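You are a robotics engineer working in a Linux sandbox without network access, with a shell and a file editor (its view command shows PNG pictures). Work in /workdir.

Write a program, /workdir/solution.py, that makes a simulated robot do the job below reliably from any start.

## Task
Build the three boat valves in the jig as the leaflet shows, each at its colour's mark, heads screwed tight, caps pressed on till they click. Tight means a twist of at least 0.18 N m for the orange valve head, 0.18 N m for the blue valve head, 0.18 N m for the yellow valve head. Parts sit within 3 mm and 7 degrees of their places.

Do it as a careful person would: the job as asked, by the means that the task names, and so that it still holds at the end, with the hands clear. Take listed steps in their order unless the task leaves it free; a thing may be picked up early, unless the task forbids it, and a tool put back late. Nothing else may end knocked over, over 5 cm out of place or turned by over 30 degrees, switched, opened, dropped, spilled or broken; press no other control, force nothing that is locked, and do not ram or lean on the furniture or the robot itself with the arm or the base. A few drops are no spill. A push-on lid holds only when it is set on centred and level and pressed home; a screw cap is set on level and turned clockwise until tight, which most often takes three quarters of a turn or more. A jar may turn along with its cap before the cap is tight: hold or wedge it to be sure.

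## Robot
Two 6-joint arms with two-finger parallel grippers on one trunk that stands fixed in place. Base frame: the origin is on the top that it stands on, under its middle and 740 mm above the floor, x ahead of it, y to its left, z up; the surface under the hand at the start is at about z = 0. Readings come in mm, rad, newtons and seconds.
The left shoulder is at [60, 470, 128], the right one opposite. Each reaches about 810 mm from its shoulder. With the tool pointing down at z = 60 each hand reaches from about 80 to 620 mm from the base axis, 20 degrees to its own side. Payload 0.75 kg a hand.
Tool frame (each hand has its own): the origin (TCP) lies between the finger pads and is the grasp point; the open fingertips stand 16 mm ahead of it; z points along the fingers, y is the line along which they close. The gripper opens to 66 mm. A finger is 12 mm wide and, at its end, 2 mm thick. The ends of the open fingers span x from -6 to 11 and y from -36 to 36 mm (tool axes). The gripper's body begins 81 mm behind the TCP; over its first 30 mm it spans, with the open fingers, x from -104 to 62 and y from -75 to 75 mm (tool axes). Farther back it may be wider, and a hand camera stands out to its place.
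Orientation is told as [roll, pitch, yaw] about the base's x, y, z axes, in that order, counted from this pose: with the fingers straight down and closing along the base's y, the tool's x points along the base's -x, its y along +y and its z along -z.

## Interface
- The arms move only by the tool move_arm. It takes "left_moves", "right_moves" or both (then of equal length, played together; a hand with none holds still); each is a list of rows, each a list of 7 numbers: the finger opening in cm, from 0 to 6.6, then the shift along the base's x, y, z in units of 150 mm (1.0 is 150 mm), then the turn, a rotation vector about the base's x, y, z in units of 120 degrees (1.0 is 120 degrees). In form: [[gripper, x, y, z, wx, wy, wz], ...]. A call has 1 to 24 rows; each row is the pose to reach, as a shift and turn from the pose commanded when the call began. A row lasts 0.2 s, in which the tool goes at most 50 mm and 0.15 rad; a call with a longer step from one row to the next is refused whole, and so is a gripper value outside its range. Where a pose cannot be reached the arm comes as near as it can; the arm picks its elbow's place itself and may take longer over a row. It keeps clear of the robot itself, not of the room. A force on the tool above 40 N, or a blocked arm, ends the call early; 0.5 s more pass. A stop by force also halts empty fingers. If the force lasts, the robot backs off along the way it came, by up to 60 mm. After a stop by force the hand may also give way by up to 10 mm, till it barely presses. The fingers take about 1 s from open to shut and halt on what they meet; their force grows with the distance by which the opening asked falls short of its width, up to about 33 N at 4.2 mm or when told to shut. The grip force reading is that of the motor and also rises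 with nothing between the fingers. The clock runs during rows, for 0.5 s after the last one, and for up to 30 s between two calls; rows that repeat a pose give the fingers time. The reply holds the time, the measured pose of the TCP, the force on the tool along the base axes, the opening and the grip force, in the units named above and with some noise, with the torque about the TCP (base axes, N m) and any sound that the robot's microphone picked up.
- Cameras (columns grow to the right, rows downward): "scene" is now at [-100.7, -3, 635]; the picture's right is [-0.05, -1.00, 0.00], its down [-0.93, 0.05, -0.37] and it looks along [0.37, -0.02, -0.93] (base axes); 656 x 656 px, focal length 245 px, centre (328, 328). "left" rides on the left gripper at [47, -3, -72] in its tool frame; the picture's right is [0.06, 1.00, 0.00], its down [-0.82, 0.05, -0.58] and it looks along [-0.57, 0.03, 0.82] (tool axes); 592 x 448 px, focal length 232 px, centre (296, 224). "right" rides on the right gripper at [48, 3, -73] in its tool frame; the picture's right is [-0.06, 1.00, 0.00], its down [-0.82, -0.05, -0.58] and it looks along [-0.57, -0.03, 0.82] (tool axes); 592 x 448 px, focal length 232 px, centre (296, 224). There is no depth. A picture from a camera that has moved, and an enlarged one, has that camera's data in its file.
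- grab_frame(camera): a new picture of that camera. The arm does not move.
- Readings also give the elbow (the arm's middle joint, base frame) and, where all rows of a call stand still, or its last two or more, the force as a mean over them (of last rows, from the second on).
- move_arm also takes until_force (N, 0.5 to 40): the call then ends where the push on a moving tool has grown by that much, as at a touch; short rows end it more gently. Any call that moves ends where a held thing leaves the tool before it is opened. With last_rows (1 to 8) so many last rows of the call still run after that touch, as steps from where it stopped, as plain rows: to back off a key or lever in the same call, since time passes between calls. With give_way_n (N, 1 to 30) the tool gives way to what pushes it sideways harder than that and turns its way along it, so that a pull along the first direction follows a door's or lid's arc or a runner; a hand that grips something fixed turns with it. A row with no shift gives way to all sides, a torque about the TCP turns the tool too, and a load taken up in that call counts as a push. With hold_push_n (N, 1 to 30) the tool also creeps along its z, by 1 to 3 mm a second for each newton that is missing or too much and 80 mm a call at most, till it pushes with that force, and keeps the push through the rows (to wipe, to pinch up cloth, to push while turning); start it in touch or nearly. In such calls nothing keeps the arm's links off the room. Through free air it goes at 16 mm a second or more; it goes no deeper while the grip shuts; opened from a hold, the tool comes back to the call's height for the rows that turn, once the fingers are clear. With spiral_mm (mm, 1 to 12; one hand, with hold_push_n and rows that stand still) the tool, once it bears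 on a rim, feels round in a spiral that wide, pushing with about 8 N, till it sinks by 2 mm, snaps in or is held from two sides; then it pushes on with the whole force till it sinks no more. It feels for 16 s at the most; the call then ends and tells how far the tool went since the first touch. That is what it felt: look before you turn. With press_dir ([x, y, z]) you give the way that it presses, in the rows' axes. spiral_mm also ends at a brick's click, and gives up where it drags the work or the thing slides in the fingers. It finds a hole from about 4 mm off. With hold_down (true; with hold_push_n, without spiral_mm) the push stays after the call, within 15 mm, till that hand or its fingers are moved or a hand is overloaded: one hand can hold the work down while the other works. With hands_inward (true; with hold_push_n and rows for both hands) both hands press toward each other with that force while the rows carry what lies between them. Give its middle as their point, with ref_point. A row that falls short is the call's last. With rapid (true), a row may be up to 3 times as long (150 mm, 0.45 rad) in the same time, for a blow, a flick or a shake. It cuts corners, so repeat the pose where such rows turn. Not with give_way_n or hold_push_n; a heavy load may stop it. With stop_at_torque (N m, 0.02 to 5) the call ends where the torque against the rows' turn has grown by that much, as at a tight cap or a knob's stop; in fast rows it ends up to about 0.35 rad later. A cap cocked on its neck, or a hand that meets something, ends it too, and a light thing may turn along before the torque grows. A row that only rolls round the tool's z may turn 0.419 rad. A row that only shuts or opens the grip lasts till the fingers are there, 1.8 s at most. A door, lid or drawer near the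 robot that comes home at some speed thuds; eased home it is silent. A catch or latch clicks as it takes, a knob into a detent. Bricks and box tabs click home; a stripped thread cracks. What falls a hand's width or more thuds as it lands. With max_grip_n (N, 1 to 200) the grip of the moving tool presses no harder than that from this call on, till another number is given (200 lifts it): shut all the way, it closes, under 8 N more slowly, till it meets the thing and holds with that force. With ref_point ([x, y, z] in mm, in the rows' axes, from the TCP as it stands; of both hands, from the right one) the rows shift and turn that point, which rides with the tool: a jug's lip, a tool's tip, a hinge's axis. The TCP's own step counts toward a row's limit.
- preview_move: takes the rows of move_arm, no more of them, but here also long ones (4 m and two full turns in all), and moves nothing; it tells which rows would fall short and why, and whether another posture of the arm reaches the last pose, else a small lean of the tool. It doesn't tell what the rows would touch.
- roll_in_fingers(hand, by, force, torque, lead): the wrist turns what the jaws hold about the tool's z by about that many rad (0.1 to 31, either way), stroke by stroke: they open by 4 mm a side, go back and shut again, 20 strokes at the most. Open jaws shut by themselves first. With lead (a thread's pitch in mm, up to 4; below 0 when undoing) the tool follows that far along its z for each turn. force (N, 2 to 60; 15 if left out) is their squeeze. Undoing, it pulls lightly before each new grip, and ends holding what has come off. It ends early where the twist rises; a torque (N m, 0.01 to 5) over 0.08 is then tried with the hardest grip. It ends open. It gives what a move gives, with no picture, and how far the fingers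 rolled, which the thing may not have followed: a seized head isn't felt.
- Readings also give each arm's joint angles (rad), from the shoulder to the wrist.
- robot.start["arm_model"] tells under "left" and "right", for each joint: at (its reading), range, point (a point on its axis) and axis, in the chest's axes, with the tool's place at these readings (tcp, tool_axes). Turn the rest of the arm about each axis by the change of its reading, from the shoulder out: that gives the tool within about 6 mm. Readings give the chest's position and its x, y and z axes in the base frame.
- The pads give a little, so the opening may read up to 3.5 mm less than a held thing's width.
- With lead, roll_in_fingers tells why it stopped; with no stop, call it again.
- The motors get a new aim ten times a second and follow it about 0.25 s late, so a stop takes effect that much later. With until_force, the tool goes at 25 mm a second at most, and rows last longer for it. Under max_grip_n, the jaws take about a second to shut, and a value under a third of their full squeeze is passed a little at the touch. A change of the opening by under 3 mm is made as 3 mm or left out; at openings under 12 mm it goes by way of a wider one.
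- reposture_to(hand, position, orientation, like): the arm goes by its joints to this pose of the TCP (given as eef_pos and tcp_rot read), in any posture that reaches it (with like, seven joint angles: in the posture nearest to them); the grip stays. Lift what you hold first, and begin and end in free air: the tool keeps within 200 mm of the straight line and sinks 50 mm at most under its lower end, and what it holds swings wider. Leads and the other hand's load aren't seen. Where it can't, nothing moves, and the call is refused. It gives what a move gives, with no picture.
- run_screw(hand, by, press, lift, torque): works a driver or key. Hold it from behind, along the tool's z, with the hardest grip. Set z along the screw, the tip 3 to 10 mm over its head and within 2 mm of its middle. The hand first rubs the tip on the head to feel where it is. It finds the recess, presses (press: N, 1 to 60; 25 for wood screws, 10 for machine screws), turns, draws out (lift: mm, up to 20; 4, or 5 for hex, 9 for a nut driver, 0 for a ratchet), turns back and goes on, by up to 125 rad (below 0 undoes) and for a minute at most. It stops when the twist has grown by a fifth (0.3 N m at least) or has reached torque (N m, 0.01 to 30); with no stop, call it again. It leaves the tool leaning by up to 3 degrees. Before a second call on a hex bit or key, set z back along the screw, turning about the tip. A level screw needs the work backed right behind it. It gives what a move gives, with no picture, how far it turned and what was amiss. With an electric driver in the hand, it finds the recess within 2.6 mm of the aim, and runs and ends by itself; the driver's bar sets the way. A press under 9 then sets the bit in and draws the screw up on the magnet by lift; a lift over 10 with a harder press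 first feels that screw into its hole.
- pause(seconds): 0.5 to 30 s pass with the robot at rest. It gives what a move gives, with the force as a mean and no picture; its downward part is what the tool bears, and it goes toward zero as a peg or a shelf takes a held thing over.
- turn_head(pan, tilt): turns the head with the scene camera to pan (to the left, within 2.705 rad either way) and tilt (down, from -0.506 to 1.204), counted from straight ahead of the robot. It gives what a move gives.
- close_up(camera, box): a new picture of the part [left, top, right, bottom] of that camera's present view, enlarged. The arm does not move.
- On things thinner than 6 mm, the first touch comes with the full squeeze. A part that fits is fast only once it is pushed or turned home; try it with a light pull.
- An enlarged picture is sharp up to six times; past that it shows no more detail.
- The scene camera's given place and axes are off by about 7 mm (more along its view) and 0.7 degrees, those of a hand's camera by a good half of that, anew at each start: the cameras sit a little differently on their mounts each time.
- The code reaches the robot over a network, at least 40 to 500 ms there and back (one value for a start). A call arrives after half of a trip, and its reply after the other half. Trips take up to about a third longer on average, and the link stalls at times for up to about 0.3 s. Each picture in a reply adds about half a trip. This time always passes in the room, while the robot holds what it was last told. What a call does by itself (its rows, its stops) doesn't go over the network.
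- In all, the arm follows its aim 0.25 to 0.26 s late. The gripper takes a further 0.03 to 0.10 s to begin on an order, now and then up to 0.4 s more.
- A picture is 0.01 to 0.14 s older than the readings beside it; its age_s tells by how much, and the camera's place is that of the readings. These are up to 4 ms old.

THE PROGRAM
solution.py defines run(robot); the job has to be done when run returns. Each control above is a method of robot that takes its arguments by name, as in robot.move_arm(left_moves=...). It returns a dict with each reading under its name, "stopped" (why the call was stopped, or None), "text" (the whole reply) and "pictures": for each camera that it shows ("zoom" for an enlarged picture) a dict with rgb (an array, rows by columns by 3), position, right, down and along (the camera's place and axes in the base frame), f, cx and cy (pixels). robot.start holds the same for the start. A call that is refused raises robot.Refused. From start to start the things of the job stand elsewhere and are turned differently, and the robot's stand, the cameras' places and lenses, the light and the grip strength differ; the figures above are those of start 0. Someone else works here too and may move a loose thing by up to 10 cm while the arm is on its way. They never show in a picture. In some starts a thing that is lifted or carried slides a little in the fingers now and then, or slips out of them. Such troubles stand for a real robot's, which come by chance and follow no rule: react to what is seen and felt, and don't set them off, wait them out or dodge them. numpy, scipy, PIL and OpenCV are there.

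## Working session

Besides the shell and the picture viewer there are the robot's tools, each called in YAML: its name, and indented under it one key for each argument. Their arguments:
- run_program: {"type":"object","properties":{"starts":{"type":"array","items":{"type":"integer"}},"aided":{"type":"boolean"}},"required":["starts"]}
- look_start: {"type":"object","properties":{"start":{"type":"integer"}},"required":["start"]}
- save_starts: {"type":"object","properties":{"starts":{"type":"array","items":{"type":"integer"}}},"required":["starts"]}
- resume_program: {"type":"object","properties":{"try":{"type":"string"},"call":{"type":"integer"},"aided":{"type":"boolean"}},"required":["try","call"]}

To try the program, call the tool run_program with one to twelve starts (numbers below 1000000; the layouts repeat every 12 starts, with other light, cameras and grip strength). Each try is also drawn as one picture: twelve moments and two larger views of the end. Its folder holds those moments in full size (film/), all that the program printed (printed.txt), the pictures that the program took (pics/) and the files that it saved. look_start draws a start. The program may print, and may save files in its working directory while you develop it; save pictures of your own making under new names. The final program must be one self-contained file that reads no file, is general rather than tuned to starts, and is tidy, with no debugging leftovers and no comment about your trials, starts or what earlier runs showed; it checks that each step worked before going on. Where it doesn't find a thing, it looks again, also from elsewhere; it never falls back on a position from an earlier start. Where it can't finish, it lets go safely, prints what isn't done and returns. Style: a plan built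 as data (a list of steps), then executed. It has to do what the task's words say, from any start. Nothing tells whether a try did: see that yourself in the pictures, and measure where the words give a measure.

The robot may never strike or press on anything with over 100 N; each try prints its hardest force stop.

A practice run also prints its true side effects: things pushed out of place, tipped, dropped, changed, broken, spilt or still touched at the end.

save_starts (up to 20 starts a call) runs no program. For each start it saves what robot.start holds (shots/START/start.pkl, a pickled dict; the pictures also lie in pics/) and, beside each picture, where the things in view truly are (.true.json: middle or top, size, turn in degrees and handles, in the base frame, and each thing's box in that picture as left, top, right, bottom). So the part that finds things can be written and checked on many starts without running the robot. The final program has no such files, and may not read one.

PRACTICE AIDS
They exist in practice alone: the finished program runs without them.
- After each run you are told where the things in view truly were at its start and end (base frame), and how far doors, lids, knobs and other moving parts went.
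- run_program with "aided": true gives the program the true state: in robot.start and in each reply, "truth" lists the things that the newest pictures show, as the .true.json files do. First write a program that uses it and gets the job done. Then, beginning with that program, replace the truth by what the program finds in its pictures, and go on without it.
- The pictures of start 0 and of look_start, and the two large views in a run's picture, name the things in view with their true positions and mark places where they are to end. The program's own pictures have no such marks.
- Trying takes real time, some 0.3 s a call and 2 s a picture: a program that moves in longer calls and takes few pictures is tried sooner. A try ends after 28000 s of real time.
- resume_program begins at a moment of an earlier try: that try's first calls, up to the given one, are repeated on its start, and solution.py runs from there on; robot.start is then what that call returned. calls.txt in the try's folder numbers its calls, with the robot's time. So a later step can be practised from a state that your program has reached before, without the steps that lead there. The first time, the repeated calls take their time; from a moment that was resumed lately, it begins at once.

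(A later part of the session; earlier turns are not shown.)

```bash
cd /workdir && ls -la . src runs && cat src/a_geom.py
```

```text
.:
total 164
drwxr-xr-x  7 agent agent  4096 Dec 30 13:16 .
drwxr-xr-x 22 root  root   4096 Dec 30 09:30 ..
-rw-r--r--  1 agent agent   546 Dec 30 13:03 an1.py
-rw-r--r--  1 agent agent   829 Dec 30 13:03 an2.py
-rw-r--r--  1 agent agent  5243 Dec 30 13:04 an3.py
-rw-r--r--  1 agent agent  2151 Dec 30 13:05 an4.py
-rw-r--r--  1 agent agent  1582 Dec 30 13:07 an5.py
-rw-r--r--  1 agent agent  4286 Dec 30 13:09 an6.py
-rw-r--r--  1 agent agent  3240 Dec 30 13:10 an7.py
-rw-r--r--  1 agent agent   491 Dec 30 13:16 an8.py
-rw-r--r--  1 agent agent  1859 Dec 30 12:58 devlib.py
-rw-r--r--  1 agent agent  1142 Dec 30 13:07 exp.py
-rw-r--r--  1 agent agent 65329 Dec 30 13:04 jigposes.pkl
-rw-r--r--  1 agent agent  1223 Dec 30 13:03 kin.py
-rw-r--r--  1 agent agent   685 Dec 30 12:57 mont.py
drwxr-xr-x  2 agent agent  4096 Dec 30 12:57 pics
drwxr-xr-x  7 agent agent  4096 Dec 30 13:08 runs
drwxr-xr-x 14 agent agent  4096 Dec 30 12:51 shots
-rw-r--r--  1 agent agent  3001 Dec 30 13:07 solution.py
drwxr-xr-x  2 agent agent  4096 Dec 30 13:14 src
drwxr-xr-x  3 agent agent  4096 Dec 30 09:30 start0
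-rw-r--r--  1 agent agent  1596 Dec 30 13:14 t_col.py
-rw-r--r--  1 agent agent   627 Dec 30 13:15 t_rect.py
-rw-r--r--  1 agent agent  1807 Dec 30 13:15 t_vis.py

runs:
total 28
drwxr-xr-x 7 agent agent 4096 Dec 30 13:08 .
drwxr-xr-x 7 agent agent 4096 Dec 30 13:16 ..
drwxr-xr-x 3 agent agent 4096 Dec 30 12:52 002_start1
drwxr-xr-x 4 agent agent 4096 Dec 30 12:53 003_start1
drwxr-xr-x 4 agent agent 4096 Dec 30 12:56 004_start1
drwxr-xr-x 4 agent agent 4096 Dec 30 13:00 005_start1
drwxr-xr-x 4 agent agent 4096 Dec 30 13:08 006_start1

src:
total 36
drwxr-xr-x 2 agent agent  4096 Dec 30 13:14 .
drwxr-xr-x 7 agent agent  4096 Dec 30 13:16 ..
-rw-r--r-- 1 agent agent  5336 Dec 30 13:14 a_geom.py
-rw-r--r-- 1 agent agent 17308 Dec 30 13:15 b_vision.py
"""Builds three boat valves in their jig: bases, poppets, seals, heads, caps.

Lengths are in mm, angles in rad, forces in N. A pose is a 4x4 matrix in the base frame.
A part's own frame has its origin under its middle and z along its axis.
"""
from collections import namedtuple

import cv2
import numpy as np
from scipy.optimize import least_squares
from scipy.spatial.transform import Rotation

DEG = np.pi / 180


class Trouble(Exception):
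    """A step did not work; it may be tried again."""


# ------------------------------------------------------------------ poses

def turn(vector):
    return cv2.Rodrigues(np.array(vector, float))[0]


def turn_of(matrix):
    return Rotation.from_matrix(matrix).as_rotvec()


def frame(place=(0, 0, 0), axes=None):
    pose = np.eye(4)
    pose[:3, 3] = place
    if axes is not None:
        pose[:3, :3] = axes
    return pose


def upright(x, y, z=0.0, yaw=0.0):
    return frame((x, y, z), turn((0, 0, yaw)))


def nudge(change):
    """The pose made of a shift and a rotation vector."""
    return frame(change[:3], turn(change[3:]))


def change_of(pose):
    return np.r_[pose[:3, 3], turn_of(pose[:3, :3])]


def inverse(pose):
    return frame(-pose[:3, :3].T @ pose[:3, 3], pose[:3, :3].T)


def carry(pose, points):
    return np.asarray(points, float) @ pose[:3, :3].T + pose[:3, 3]


def lifted(pose, height):
    return frame((0, 0, height)) @ pose


def yaw_of(pose):
    return np.arctan2(-pose[0, 1], pose[1, 1])


def tilt_of(pose):
    return np.arccos(np.clip(pose[2, 2], -1, 1))


def wrap(angle, period=2 * np.pi):
    return (angle + period / 2) % period - period / 2


def apart(one, other):
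    """Level distance between two poses."""
    return float(np.linalg.norm(one[:2, 3] - other[:2, 3]))


POINT_DOWN = frame(axes=np.diag([-1.0, 1.0, -1.0]))


# ------------------------------------------------------------------ shapes of the parts and the jig

def circle(radius, z, flat=np.inf):
    angle = np.linspace(0, 2 * np.pi, 72, endpoint=False)
    return np.c_[np.clip(radius * np.cos(angle), -flat, flat), radius * np.sin(angle), np.full(72, float(z))]


def circles(*profile):
    return [circle(*ring) for ring in profile]


def rectangle(x, y, half_x, half_y, z):
    corners = np.array([(1, -1), (1, 1), (-1, 1), (-1, -1), (1, -1)]) * (half_x, half_y) + (x, y)
    sides = [np.linspace(a, b, 18, endpoint=False) for a, b in zip(corners, corners[1:])]
    return np.c_[np.vstack(sides), np.full(72, float(z))]


# A convex piece of a thing, given by loops of points. Its holes are seen where all their loops
# overlap, its creases on the side that faces the camera. Pieces are listed from the bottom up.
Piece = namedtuple("Piece", "loops holes creases", defaults=((), ()))

SHAPES = {
    "base": [Piece(circles((33, 0, 27), (33, 5, 27))),
             Piece(circles((22, 6.5), (22, 18)), creases=circles((22, 18))),
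             Piece(circles((17.4, 26), (17.4, 32.9), (16.3, 34)), holes=[circles((14.3, 34), (13, 32.6))])],
    "poppet": [Piece(circles((12, 0), (12, 3.4))),
               Piece(circles((6, 4.3), (6, 24.5), (4.5, 26)))],
    "seal": [Piece(circles((23.5, 0), (23.5, 6.5), (22.3, 8)),
                   holes=[circles((19.7, 8), (18.5, 6.8), (18.5, 1), (19.6, 0))])],
    "head": [Piece(circles((24.3, 0), (24.3, 15.3), (23.6, 16)), creases=circles((24.3, 15.3))),
             Piece(circles((12.7, 16), (12.7, 26.5), (11.4, 28)), holes=[circles((8, 28))])],
    "cap": [Piece(circles((17.5, 0), (17.5, 14.4), (16.1, 16)), creases=circles((17.5, 14.4)))],
}
RADIUS = {kind: max(np.hypot(*loop[:, :2].T).max() for piece in shape for loop in piece.loops)
          for kind, shape in SHAPES.items()}
HEIGHT = {kind: shape[-1].loops[-1][0, 2] for kind, shape in SHAPES.items()}

COLOURS = ("orange", "blue", "yellow")
JIG_HALF = np.array([53.0, 147.0])
JIG_FLOOR, JIG_TOP, JIG_BEVEL = 15.0, 22.0, 1.8
POCKET_PITCH, POCKET_HALF = 95.0, np.array([33.5, 27.5])
MARK_X, MARK_HALF = -43.3, (6.5, 25.0)
PLUMB_HEIGHTS = (JIG_FLOOR, JIG_TOP - JIG_BEVEL)


def jig_pieces(pocket_of):
    """The jig's frame with its pockets, and the coloured marks, as (piece, colour) pairs."""
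    pockets = [[rectangle(0, y, *POCKET_HALF, z) for z in PLUMB_HEIGHTS]
               + [rectangle(0, y, *(POCKET_HALF + JIG_BEVEL), JIG_TOP)] for y in pocket_of.values()]
    block = [rectangle(0, 0, *JIG_HALF, z) for z in PLUMB_HEIGHTS]
    block.append(rectangle(0, 0, *(JIG_HALF - JIG_BEVEL), JIG_TOP))
    marks = [(Piece([rectangle(MARK_X, y, *MARK_HALF, JIG_TOP)]), colour) for colour, y in pocket_of.items()]
    return [(Piece(block, holes=pockets), "dark")] + marks


def part_pieces(kind, colour, pose=np.eye(4)):
    """A part at a pose, as (piece, colour) pairs."""
    def moved(loops):
        return [carry(pose, loop) for loop in loops]
    return [(Piece(moved(piece.loops), [moved(hole) for hole in piece.holes], moved(piece.creases)), colour)
            for piece in SHAPES[kind]]


# One finger in the tool frame, y counted from its inner face: the two corners of its tip,
# and the ways that its edges run back from them.
TIP_FRONT, TIP_BACK = np.array([7.8, 0.0, 16.7]), np.array([-1.6, -0.2, 16.3])
TIP_THICK = np.array([0.0, 2.35, 0.0])
EDGE_FRONT, EDGE_BACK = np.array([0.21, 0.408, -1.0]), np.array([-0.373, 0.106, -1.0])
TIP_AHEAD = 16.5
```

```bash
cd /workdir && cat src/b_vision.py
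```

```text
# ------------------------------------------------------------------ seeing

TABLE_TINT = np.array([0.79, 1.0, 0.91])
HUES = {"orange": (2, 36), "yellow": (38, 72), "blue": (200, 250)}

# Points on a thing's visible edges in its own frame, the way each edge runs (with the thing
# on its left in the picture), and the colour that the thing has there.
Edges = namedtuple("Edges", "points ways colours")
Fit = namedtuple("Fit", "pose support count weight")


def fill(mask, outline, value):
    cv2.fillPoly(mask, [np.round((outline - 0.5) * 16).astype(np.int32)], value, shift=4)


def hull_of(pixels):
    return cv2.convexHull(pixels.astype(np.float32), clockwise=True, returnPoints=False)[:, 0]


def depth_inside(outline, pixels):
    """How far the pixels lie inside a convex outline; negative outside."""
    way = np.roll(outline, -1, 0) - outline
    inward = np.c_[way[:, 1], -way[:, 0]] / np.maximum(np.linalg.norm(way, axis=1), 1e-9)[:, None]
    return (pixels @ inward.T - (outline * inward).sum(1)).min(1)


class Shot:
    """One picture, the pose of its camera, and what can be measured in it."""

    def __init__(self, picture, camera, balance=None):
        self.camera = camera
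        self.focal, self.centre = picture["f"], np.array([picture["cx"], picture["cy"]])
        self.rgb = cv2.GaussianBlur(np.asarray(picture["rgb"], np.float32), (0, 0), 0.8)
        self.size = np.array(self.rgb.shape[1::-1])
        self.clear = np.ones(self.rgb.shape[:2], np.uint8)
        table = self.table_colour()
        self.balance = TABLE_TINT * table[1] / table if balance is None else balance
        self.masks = self.colour_masks(table[1])

    def table_colour(self):
        """The usual colour of the greener part of what lies where the table is."""
        pixels = np.mgrid[2:self.size[0]:6, 2:self.size[1]:6].reshape(2, -1).T
        places, colours = self.on_level(pixels, 0), self.rgb[pixels[:, 1], pixels[:, 0]]
        red, green, blue = colours.T
        lead = (2 * green - red - blue) / (green + 30)
        likely = (np.abs(places[:, :2] - (280, 0)) < (380, 650)).all(1) & (green > 50)
        likely &= (blue > 0.65 * green) & (blue < 1.15 * green) & (red < 1.1 * green)
        if likely.sum() < 20:
            return TABLE_TINT * max(np.median(green), 50)
        return np.median(colours[likely & (lead >= 0.7 * np.quantile(lead[likely], 0.9))], axis=0)

    def colour_masks(self, level):
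        rgb = self.rgb * self.balance.astype(np.float32)
        hue, strength, value = np.moveaxis(cv2.cvtColor(rgb, cv2.COLOR_RGB2HSV), 2, 0)
        masks = {name: (hue > low) & (hue < high) & (strength > 0.5) & (value > 0.14 * level)
                 for name, (low, high) in HUES.items()}
        tinted = np.any(list(masks.values()), axis=0)
        greenness = (rgb[..., 1] - rgb[..., 0]) / (rgb[..., 1] + 10)
        masks["table"] = (greenness > 0.11) & (hue > 100) & (hue < 195) & (value > 0.4 * level)
        masks["white"] = (greenness < 0.11) & (strength < 0.25) & (value > 0.62 * level)
        masks["black"] = (value < 0.36 * level) & ~tinted
        masks["dark"] = (value < 0.62 * level) & ~tinted & ~masks["table"]
        return {name: mask.astype(np.float32) for name, mask in masks.items()}

    def project(self, points, pose=np.eye(4)):
        local = carry(inverse(self.camera) @ pose, points)
        return self.centre + self.focal * local[..., :2] / np.maximum(local[..., 2:], 1.0)

    def on_level(self, pixels, z):
        """Where the rays through these pixels meet the level plane at height z."""
        flat = (np.asarray(pixels, float) - self.centre) / self.focal
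        rays = np.concatenate([flat, np.ones(flat.shape[:-1] + (1,))], -1) @ self.camera[:3, :3].T
        return self.camera[:3, 3] + rays * (z - self.camera[2, 3]) / np.minimum(rays[..., 2:], -1e-3)

    def scale_at(self, point):
        """Pixels per mm at a point."""
        return self.focal / max(carry(inverse(self.camera), point)[2], 1.0)

    @staticmethod
    def sample(image, pixels):
        grid = (np.atleast_3d(pixels) if pixels.ndim == 3 else pixels[None]).astype(np.float32) - 0.5
        values = cv2.remap(image, grid, None, cv2.INTER_LINEAR, borderMode=cv2.BORDER_CONSTANT)
        return values if pixels.ndim == 3 else values[0]

    def block(self, outline):
        """Marks a part of the picture as hidden."""
        fill(self.clear, np.clip(outline, -5000, 5000), 0)

    def outline(self, piece, pose):
        pixels = self.project(np.vstack(piece.loops), pose)
        return pixels[hull_of(pixels)]

    def silhouette(self, pieces, pose, corner, size, see_through=False):
        mask = np.zeros(size[::-1], np.uint8)
        for piece, _ in pieces:
            fill(mask, self.outline(piece, pose) - corner, 1)
        if see_through:
            points = self.trace_hole(pieces[0][0].holes[0], pose)[0]
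            pixels = self.project(points, pose)
            if len(pixels) > 2:
                fill(mask, pixels[hull_of(pixels)] - corner, 0)
        return mask

    def trace(self, points, pose):
        """Evenly spread points and ways along the outline of some points."""
        pixels = self.project(points, pose)
        order = hull_of(pixels)
        order = np.r_[order, order[0]]
        lengths = np.minimum(np.linalg.norm(np.diff(pixels[order], axis=0), axis=1), 150)
        run = np.r_[0, np.cumsum(lengths)]
        marks = np.linspace(0, run[-1], int(np.clip(run[-1] / 4, 12, 160)), endpoint=False)
        side = np.searchsorted(run, marks, side="right") - 1
        ways = np.diff(points[order], axis=0)[side]
        return points[order][side] + ways * ((marks - run[side]) / lengths[side])[:, None], ways

    def trace_hole(self, loops, pose):
        outlines = [pixels[hull_of(pixels)] for pixels in (self.project(loop, pose) for loop in loops)]
        points, ways = (np.vstack(rows) for rows in zip(*(self.trace(loop, pose) for loop in loops)))
        pixels = self.project(points, pose)
        rim = np.all([depth_inside(outline, pixels) > -0.05 for outline in outlines], axis=0)
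        return points[rim], -ways[rim]

    def edges(self, pieces, pose):
        """The edges of a thing that no higher piece of it hides."""
        eye = carry(inverse(pose), self.camera[:3, 3])
        outlines = [self.outline(piece, pose) for piece, _ in pieces]
        found = []
        for index, (piece, colour) in enumerate(pieces):
            lines = [self.trace(np.vstack(piece.loops), pose)] + [self.trace_hole(hole, pose) for hole in piece.holes]
            for loop in piece.creases:
                points, ways = self.trace(loop, pose)
                front = depth_inside(outlines[index], self.project(points, pose)) > 4
                front &= ((points - loop.mean(0)) * (eye - points))[:, :2].sum(1) > 0
                lines.append((points[front], ways[front]))
            points, ways = (np.vstack(rows) for rows in zip(*lines))
            pixels = self.project(points, pose)
            seen = np.ones(len(points), bool)
            for outline in outlines[index + 1:]:
                seen &= depth_inside(outline, pixels) < -2.5
            if colour is not None:
                found.append((points[seen], ways[seen], np.full(seen.sum(), colour, dtype="U8")))
        return Edges(*(np.concatenate(rows) for rows in zip(*found)))

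    def search(self, edges, pose, reach):
        """Looks across each edge for the picture's edge. Returns those in view, their normals,
        the pixels found, and whether one was found."""
        pixels = self.project(edges.points, pose)
        ways = edges.ways / np.linalg.norm(edges.ways, axis=1)[:, None]
        along = self.project(edges.points + 0.05 * ways, pose) - pixels
        out = np.c_[-along[:, 1], along[:, 0]] / np.maximum(np.linalg.norm(along, axis=1), 1e-9)[:, None]
        steps = np.arange(-reach - 2.5, reach + 2.51, 0.5)
        lines = pixels[:, None] + out[:, None] * steps[:, None]
        clear = self.sample(cv2.erode(self.clear, np.ones((5, 5), np.uint8), borderValue=0), lines) > 0
        colours = self.sample(self.rgb, lines)
        own = np.zeros(clear.shape, np.float32)
        for name in np.unique(edges.colours):
            own[edges.colours == name] = self.sample(self.masks[name], lines[edges.colours == name])
        slope = np.linalg.norm(colours[:, 6:-4] - colours[:, 4:-6], axis=2)
        steps, rows = steps[5:-5], np.arange(len(pixels))
        leaving = np.clip(own[:, :-10] - own[:, 10:], 0, 1)
        peak = (slope >= np.roll(slope, 1, 1)) & (slope >= np.roll(slope, -1, 1)) & clear[:, 5:-5] & (slope > 5)
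        peak[:, [0, -1]] = False
        score = np.sqrt(slope) * peak * np.maximum(own[:, :-10], own[:, 1:-9]) * (1 + leaving)
        best = np.clip((score * np.exp(-0.5 * (steps / reach) ** 2)).argmax(1), 1, len(steps) - 2)
        before, top, after = (slope[rows, best + k] for k in (-1, 0, 1))
        offset = steps[best] + 0.25 * (before - after) / np.minimum(before - 2 * top + after, -1e-6)
        in_view = clear[:, clear.shape[1] // 2]
        return in_view, out, pixels + out * offset[:, None], in_view & (score[rows, best] > 1)

    def fit(self, thing, guess, doubt, reaches=(10, 6, 3, 2), start=None):
        """Fits a thing (its pieces or its edges) to the picture. doubt is how far its pose may be
        from the guess: three shifts and three turns in its own axes."""
        pose = guess if start is None else start
        prior = np.diag(1 / np.asarray(doubt, float) ** 2)
        weight, support, count = np.zeros((6, 6)), 0.0, 0
        for reach in reaches:
            edges = thing if isinstance(thing, Edges) else self.edges(thing, pose)
            if len(edges.points) < 8:
                break
            in_view, out, pixels, found = self.search(edges, pose, reach)
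            count = int(in_view.sum())
            if found.sum() < 8:
                return Fit(pose, 0.0, count, np.zeros((6, 6)))
            points, out, pixels = edges.points[found], out[found], pixels[found]
            for _ in range(5):
                relative = inverse(self.camera) @ pose
                local = carry(relative, points)
                miss = ((self.project(points, pose) - pixels) * out).sum(1)
                pull = np.c_[out, -(out * local[:, :2]).sum(1) / local[:, 2]] * (self.focal / local[:, 2:])
                pull = pull @ relative[:3, :3]
                slopes = np.c_[pull, np.cross(points, pull)]
                trust = 1 / (1 + (miss / (0.25 * reach)) ** 2) / max(1.0, 0.3 * reach) ** 2
                weight = slopes.T @ (slopes * trust[:, None])
                drift = change_of(inverse(guess) @ pose)
                pose = pose @ nudge(-np.linalg.solve(weight + prior, slopes.T @ (trust * miss) + prior @ drift))
            support = float((np.abs(miss) < 1.0).sum() / max(count, 1))
        return Fit(pose, support, count, weight)

    def match(self, kind, colour, pose, span):
        """Slides a part's silhouette over the picture by up to span pixels. Returns how well it
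        covers its colour at best (up to 1), and the pose for that."""
        pieces = part_pieces(kind, colour)
        pixels = np.vstack([self.outline(piece, pose) for piece, _ in pieces])
        rim = max(2, int(round(3.5 * self.scale_at(pose[:3, 3]))))
        corner = np.floor(pixels.min(0)).astype(int) - rim - 1
        size = np.ceil(pixels.max(0)).astype(int) + rim + 1 - corner
        if size.max() > 500:
            return 0.0, pose
        inside = self.silhouette(pieces, pose, corner, size, see_through=kind == "seal")
        around = cv2.dilate(inside, cv2.getStructuringElement(cv2.MORPH_ELLIPSE, (2 * rim + 1,) * 2)) - inside
        move = np.float32([[1, 0, span - corner[0]], [0, 1, span - corner[1]]])
        clear, own = (cv2.warpAffine(image, move, tuple(size + 2 * span), flags=cv2.INTER_NEAREST)
                      for image in (self.clear.astype(np.float32), self.masks[colour] * self.clear))

        def share(image, region):
            return cv2.matchTemplate(image, region.astype(np.float32), cv2.TM_CCORR) / max(region.sum(), 1)
        seen = share(clear, inside)
        score = share(own, inside) / np.maximum(seen, 0.6) - share(own, around) / np.maximum(share(clear, around), 0.3)
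        _, best, _, spot = cv2.minMaxLoc(score)
        middle = carry(pose, (0, 0, HEIGHT[kind] / 2))
        shift = self.on_level(self.project(middle) + spot - span, middle[2]) - middle
        return best, frame(shift) @ pose

    def blobs(self, colour):
        """Middle pixel, area and size of each patch of a colour."""
        mask = cv2.morphologyEx((self.masks[colour] * self.clear).astype(np.uint8), cv2.MORPH_OPEN, np.ones((2, 2)))
        _, _, boxes, middles = cv2.connectedComponentsWithStats(mask)
        return [(middle + 0.5, box[4], max(box[2:4])) for box, middle in zip(boxes[1:], middles[1:])]

    def table_share(self, place, radius):
        """How much of a ring round a place shows the table."""
        pixels = self.project(circle(radius, 0) + (*place, 0))
        clear = self.sample(self.clear, pixels) > 0
        return self.sample(self.masks["table"], pixels)[clear].sum() / max(clear.sum(), 12)

    def standing_parts(self, kinds, colour, wanted):
        """Parts of one colour that stand on the table where wanted(place) allows,
        as (score, kind, pose), the best first."""
        found = []
        for middle, area, size in self.blobs(colour):
            place = self.on_level(middle, HEIGHT[kinds[0]] / 3)
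            scale = self.scale_at(place)
            if not wanted(place[:2]) or not 180 < area / scale ** 2 < 12000 or size / scale > 220:
                continue
            for kind in kinds:
                span = int(max(size / 2 - 0.5 * RADIUS[kind] * scale, 6 * scale)) + 2
                _, pose = self.match(kind, colour, upright(*place[:2]), span)
                yaws = np.arange(0, 180, 15) * DEG if kind == "base" else [0.0]
                score, pose = max((self.match(kind, colour, upright(*pose[:2, 3], 0, yaw), int(5 * scale) + 2)
                                   for yaw in yaws), key=lambda result: result[0])
                if score > 0.55 and self.table_share(pose[:2, 3], RADIUS[kind] + 14) > 0.3:
                    found.append((score, kind, pose))
        return distinct(found)


def distinct(found):
    """The best of those finds that claim the same spot."""
    kept = []
    for score, kind, pose in sorted(found, key=lambda find: -find[0]):
        if all(apart(pose, other) > 0.7 * (RADIUS[kind] + RADIUS[name]) for _, name, other in kept):
            kept.append((score, kind, pose))
    return kept


def camera_of(picture):
    axes = np.c_[picture["right"], picture["down"], picture["along"]]
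    return frame(picture["position"], Rotation.from_matrix(axes).as_matrix())


def finger_edges(opening):
    """The edges round both fingertips, in the tool frame."""
    back = np.linspace(4, 30, 12)[:, None]
    points = np.vstack([TIP_FRONT + TIP_THICK + back * EDGE_FRONT,
                        TIP_FRONT + np.linspace(0.2, 0.8, 8)[:, None] * (TIP_BACK - TIP_FRONT),
                        TIP_BACK + back * EDGE_BACK]) + (0, opening / 2, 0)
    ways = np.repeat([-EDGE_FRONT, TIP_BACK - TIP_FRONT, EDGE_BACK], (12, 8, 12), axis=0)
    mirror = np.array([1, -1, 1])
    return Edges(np.vstack([points, points * mirror]), np.vstack([ways, -ways * mirror]), np.full(64, "black"))


def finger_outlines(opening):
    """Loops in the tool frame that cover the two fingers as the hand's camera sees them."""
    knuckle = TIP_FRONT + TIP_THICK + 48 * EDGE_FRONT
    heel = TIP_BACK + 100 * EDGE_BACK
    loop = np.array([TIP_BACK, TIP_FRONT, TIP_FRONT + TIP_THICK, knuckle, knuckle + (2, 150, 0),
                     heel + (0, 150, 0), heel]) + (0, opening / 2, 0)
    return loop, loop * (1, -1, 1)


def marks_in(shot):
    """A first pose of the jig, and where each colour's pocket lies along it, from its three marks."""
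    spots = {}
    for colour in COLOURS:
        mask = (shot.masks[colour] * shot.clear).astype(np.uint8)
        spots[colour] = []
        for contour in cv2.findContours(mask, cv2.RETR_EXTERNAL, cv2.CHAIN_APPROX_SIMPLE)[0]:
            middle, sides, _ = cv2.minAreaRect(shot.on_level(contour[:, 0] + 0.5, JIG_TOP)[:, :2].astype(np.float32))
            if 35 < max(sides) < 62 and 5 < min(sides) < 21:
                spots[colour].append(np.array(middle))
    rows = [(a, b, c) for a in spots[COLOURS[0]] for b in spots[COLOURS[1]] for c in spots[COLOURS[2]]]
    for row in rows:
        middle = np.mean(row, axis=0)
        way = max(row, key=lambda spot: np.linalg.norm(spot - middle)) - middle
        poses = [upright(*middle, 0, np.arctan2(-way[0], way[1]) + half) @ frame((-MARK_X, 0, 0))
                 for half in (0, np.pi)]
        pose = max(poses, key=lambda pose: shot.sample(shot.masks["dark"], shot.project(
            rectangle(-MARK_X, 0, 3, 130, JIG_TOP), pose)).mean())
        local = carry(inverse(pose), np.c_[row, np.zeros(3)])
        slots = np.round(local[:, 1] / POCKET_PITCH) * POCKET_PITCH
        if len(set(slots)) == 3 and np.abs(local[:, :2] - np.c_[np.full(3, MARK_X), slots]).max() < 10:
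            return pose, dict(zip(COLOURS, slots))
    return None
```

```bash
cd /workdir && cat kin.py devlib.py exp.py t_vis.py mont.py
```

```text
import numpy as np, pickle
from scipy.spatial.transform import Rotation as Rot
np.set_printoptions(precision=2,suppress=True,linewidth=170)
DOWN=np.diag([-1.,1,-1])
J=[0,1,3,4,5,6]
class Kin:
    def __init__(s,start,side):
        m=start['arm_model'][side]
        s.q0=np.array(m['at'])[J]; s.pt=np.array(m['point'])[J]+start['chest position']; ax=np.array(m['axis'])[J]; s.ax=ax/np.linalg.norm(ax,axis=1)[:,None]
        s.tcp=np.array(m['tcp'])+start['chest position']; s.R0=Rot.from_matrix(np.array(m['tool_axes']).T).as_matrix()
    def fk(s,q,full=False):
        R=np.eye(3); t=np.zeros(3); A=[];P=[]
        for a,p,d in zip(s.ax,s.pt,q-s.q0):
            A.append(R@a); P.append(R@p+t)
            Q=Rot.from_rotvec(a*d).as_matrix()
            t=t+R@(p-Q@p); R=R@Q
        x=R@s.tcp+t; A=np.array(A);P=np.array(P)
        if full: return x,R@s.R0,np.vstack([np.cross(A,x-P).T,A.T]),A,P
        return x,R@s.R0
    def ik(s,x,R,q):
        q=q.copy()
        for i in range(30):
            a,B,Jc,_,_=s.fk(q,True)
            e=np.r_[x-a,Rot.from_matrix(R@B.T).as_rotvec()]
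            dq=np.linalg.solve(Jc,e); q+=dq*min(1,0.4/max(1e-9,abs(dq).max()))
            if abs(dq).max()<1e-7: break
        return q
import numpy as np, pickle, time
from scipy.spatial.transform import Rotation as Rot
np.set_printoptions(precision=2,suppress=True,linewidth=170)
LOG=[]
def rec(tag,r,**kw):
    d={k:v for k,v in r.items() if k not in('pictures',)}
    d['pictures']=r.get('pictures',{})
    d['tag']=tag; d.update(kw); LOG.append(d); return r
def dump():
    pickle.dump(LOG,open('log.pkl','wb'))
class Arm:
    def __init__(s,robot,side):
        s.r=robot; s.side=side
        s.p=np.array(robot.start[side+'_eef_pos'],float); s.R=Rot.from_euler('xyz',robot.start[side+'_tcp_rot'])
        s.g=6.6; s.last=robot.start
    def go(s,p=None,rpy=None,g=None,hold=0,step=35,v=False,**kw):
        p=s.p if p is None else np.array(p,float)
        R=s.R if rpy is None else (rpy if isinstance(rpy,Rot) else Rot.from_euler('xyz',rpy))
        if g is not None: s.g=g
        d=p-s.p; w=(R*s.R.inv()).as_rotvec()
        n=int(max(np.linalg.norm(d)/step,np.linalg.norm(w)/0.14))+1
        rows=[[s.g]+list(d/150*(i+1)/n)+list(w/np.radians(120)*(i+1)/n) for i in range(n)]
        rows+=[rows[-1]]*hold
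        r=s.r.move_arm(**{s.side+'_moves':rows},**kw)
        s.p=p; s.R=R; s.last=r
        rec('move',r,side=s.side,cp=p,cR=R.as_matrix())
        if v: print(s.side,'cmd',p,'got',r[s.side+'_eef_pos'],r[s.side+'_tcp_rot'],'F',r[s.side+'_contact_force'],'w',r[s.side+'_grip_width'],r[s.side+'_grip_force'],r['stopped'])
        return r
    def pos(s): return np.array(s.last[s.side+'_eef_pos'])
    def rot(s): return Rot.from_euler('xyz',s.last[s.side+'_tcp_rot'])
    def pic(s,box=None,cam=None):
        cam=cam or s.side
        r=s.r.grab_frame(camera=cam) if box is None else s.r.close_up(camera=cam,box=[int(b) for b in box])
        rec('pic',r,side=s.side,cam=cam,state={k:v for k,v in s.last.items() if k!='pictures'})
        return list(r['pictures'].values())[0]
def zoom_at(A,P,half):
    pic=A.pic()
    d=np.array(P)-pic['position']; z=d@pic['along']
    u=pic['cx']+pic['f']*(d@pic['right'])/z; v=pic['cy']+pic['f']*(d@pic['down'])/z
    h=max(50,pic['f']*half/z)
    A.pic([u-h,v-h*.75,u+h,v+h*.75])
def run(robot):
    rec('start',robot.start)
    L=Arm(robot,'left'); R=Arm(robot,'right')
    R.go([320,-400,240],[0,0,0])
    for P,h in (([227,264,17],55),([431,204,13],30),([375,47,4],40)):
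        L.go([P[0]-60,P[1],140],[0,-.5,0])
        L.go([P[0]-50,P[1],70],[0,-.5,0]); zoom_at(L,np.array(P)+[-12,-8,0],h)
    L.go([300,100,200],[0,0,0])
    L.go([200,230,150],[0,0,1.57])
    for g in (6.6,4.5,2.0,0):
        L.go(g=g,hold=5); L.pic(); 
        if g in(6.6,0): L.pic([170,130,400,250])
    L.go([300,60,200],[0,0,0],g=6.6)
    for P,h in (([381,-145,14],45),([251,-276,8],35)):
        R.go([P[0]-60,P[1],140],[0,-.5,0])
        R.go([P[0]-50,P[1],70],[0,-.5,0]); zoom_at(R,P,h)
    R.go([250,-250,230],[0,0,0])
    R.go([300,-140,200],[0.9,0,0])
    R.go([300,-140,200],Rot.from_euler('x',0.9)*Rot.from_euler('z',1.57)); R.pic()
    L.go([300,60,200],[0,0,1.57],g=4); R.pic()
    dump()
import pickle, json, time
from PIL import Image
exec(open('src/a_geom.py').read()+open('src/b_vision.py').read())
np.set_printoptions(precision=2,suppress=True,linewidth=170)
KINDS={'orange':('base','head','cap'),'blue':('base','head','cap'),'yellow':('base','head','cap'),'white':('poppet',),'black':('seal',)}
tiles=[]
for i in range(12):
    st=pickle.load(open(f'shots/{i}/start.pkl','rb')); p=st['pictures']['scene']; t0=time.time()
    p=dict(p); p['rgb']=cv2.resize(p['rgb'],None,fx=2,fy=2,interpolation=cv2.INTER_CUBIC); p['f']*=2;p['cx']*=2;p['cy']*=2
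    s=Shot(p,camera_of(p)); tr=json.load(open(f'shots/{i}/pics/000_scene.true.json'))['things']
    m=marks_in(s); msg=''
    if m:
        f=s.fit(jig_pieces(m[1]),m[0],[15,15,10,.015,.015,.03],(6,4,3,2)); msg='jig %s yaw %.1f sup %.2f'%(f.pose[:3,3],yaw_of(f.pose)/DEG,f.support)
    F=[(sc,k,c,T) for c,ks in KINDS.items() for sc,k,T in s.standing_parts(ks,c,lambda p:-100<p[0]<660 and abs(p[1])<620)]
    miss=[];sc=[]
    for t in tr:
        if t['name']=='leaflet':continue
        w=t['name'].split(); c=[f for f in F if f[2]==w[0] and f[1]==w[-1] and np.linalg.norm(f[3][:2,3]-t['centre'][:2])<30]
        if c: F=[f for f in F if f is not c[0]]; sc.append(c[0][0])
        else: miss.append((t['name'],t['centre']))
    print(i,s.balance,msg,'min score %.2f'%min(sc),'miss',miss,'extra',[(round(f[0],2),f[1],f[2],f[3][:2,3]) for f in F],'%.1fs'%(time.time()-t0))
    for side in('left','right'):
        h=st['pictures'][side]; sh=Shot(h,camera_of(h)); tool=frame(st[side+'_eef_pos'],Rotation.from_euler('xyz',st[side+'_tcp_rot']).as_matrix())@POINT_DOWN
        f=sh.fit(finger_edges(66),tool,[6,6,6,.006,.006,.006],(24,16,8,4,2)); print('     ',side,sh.balance,change_of(inverse(tool)@f.pose)[:3],'%.2f'%f.support,end='')
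    print()
import sys
from PIL import Image, ImageDraw
def mont(files,out,cols=3,scale=1.0,rot=False):
    ims=[Image.open(f).convert('RGB') for f in files]
    if rot: ims=[i.rotate(180) for i in ims]
    w=int(max(i.width for i in ims)*scale); h=int(max(i.height for i in ims)*scale)
    W=Image.new('RGB',(w*cols,h*((len(ims)+cols-1)//cols)))
    for k,(i,f) in enumerate(zip(ims,files)):
        i=i.resize((int(i.width*scale),int(i.height*scale)),Image.LANCZOS)
        ImageDraw.Draw(i).text((3,3),f.split('/')[-1],fill=(255,0,255))
        W.paste(i,((k%cols)*w,(k//cols)*h))
    W.save(out)
if __name__=='__main__':
    a=sys.argv[1:]
    mont(a[4:],a[0],int(a[1]),float(a[2]),a[3]=='1')
```

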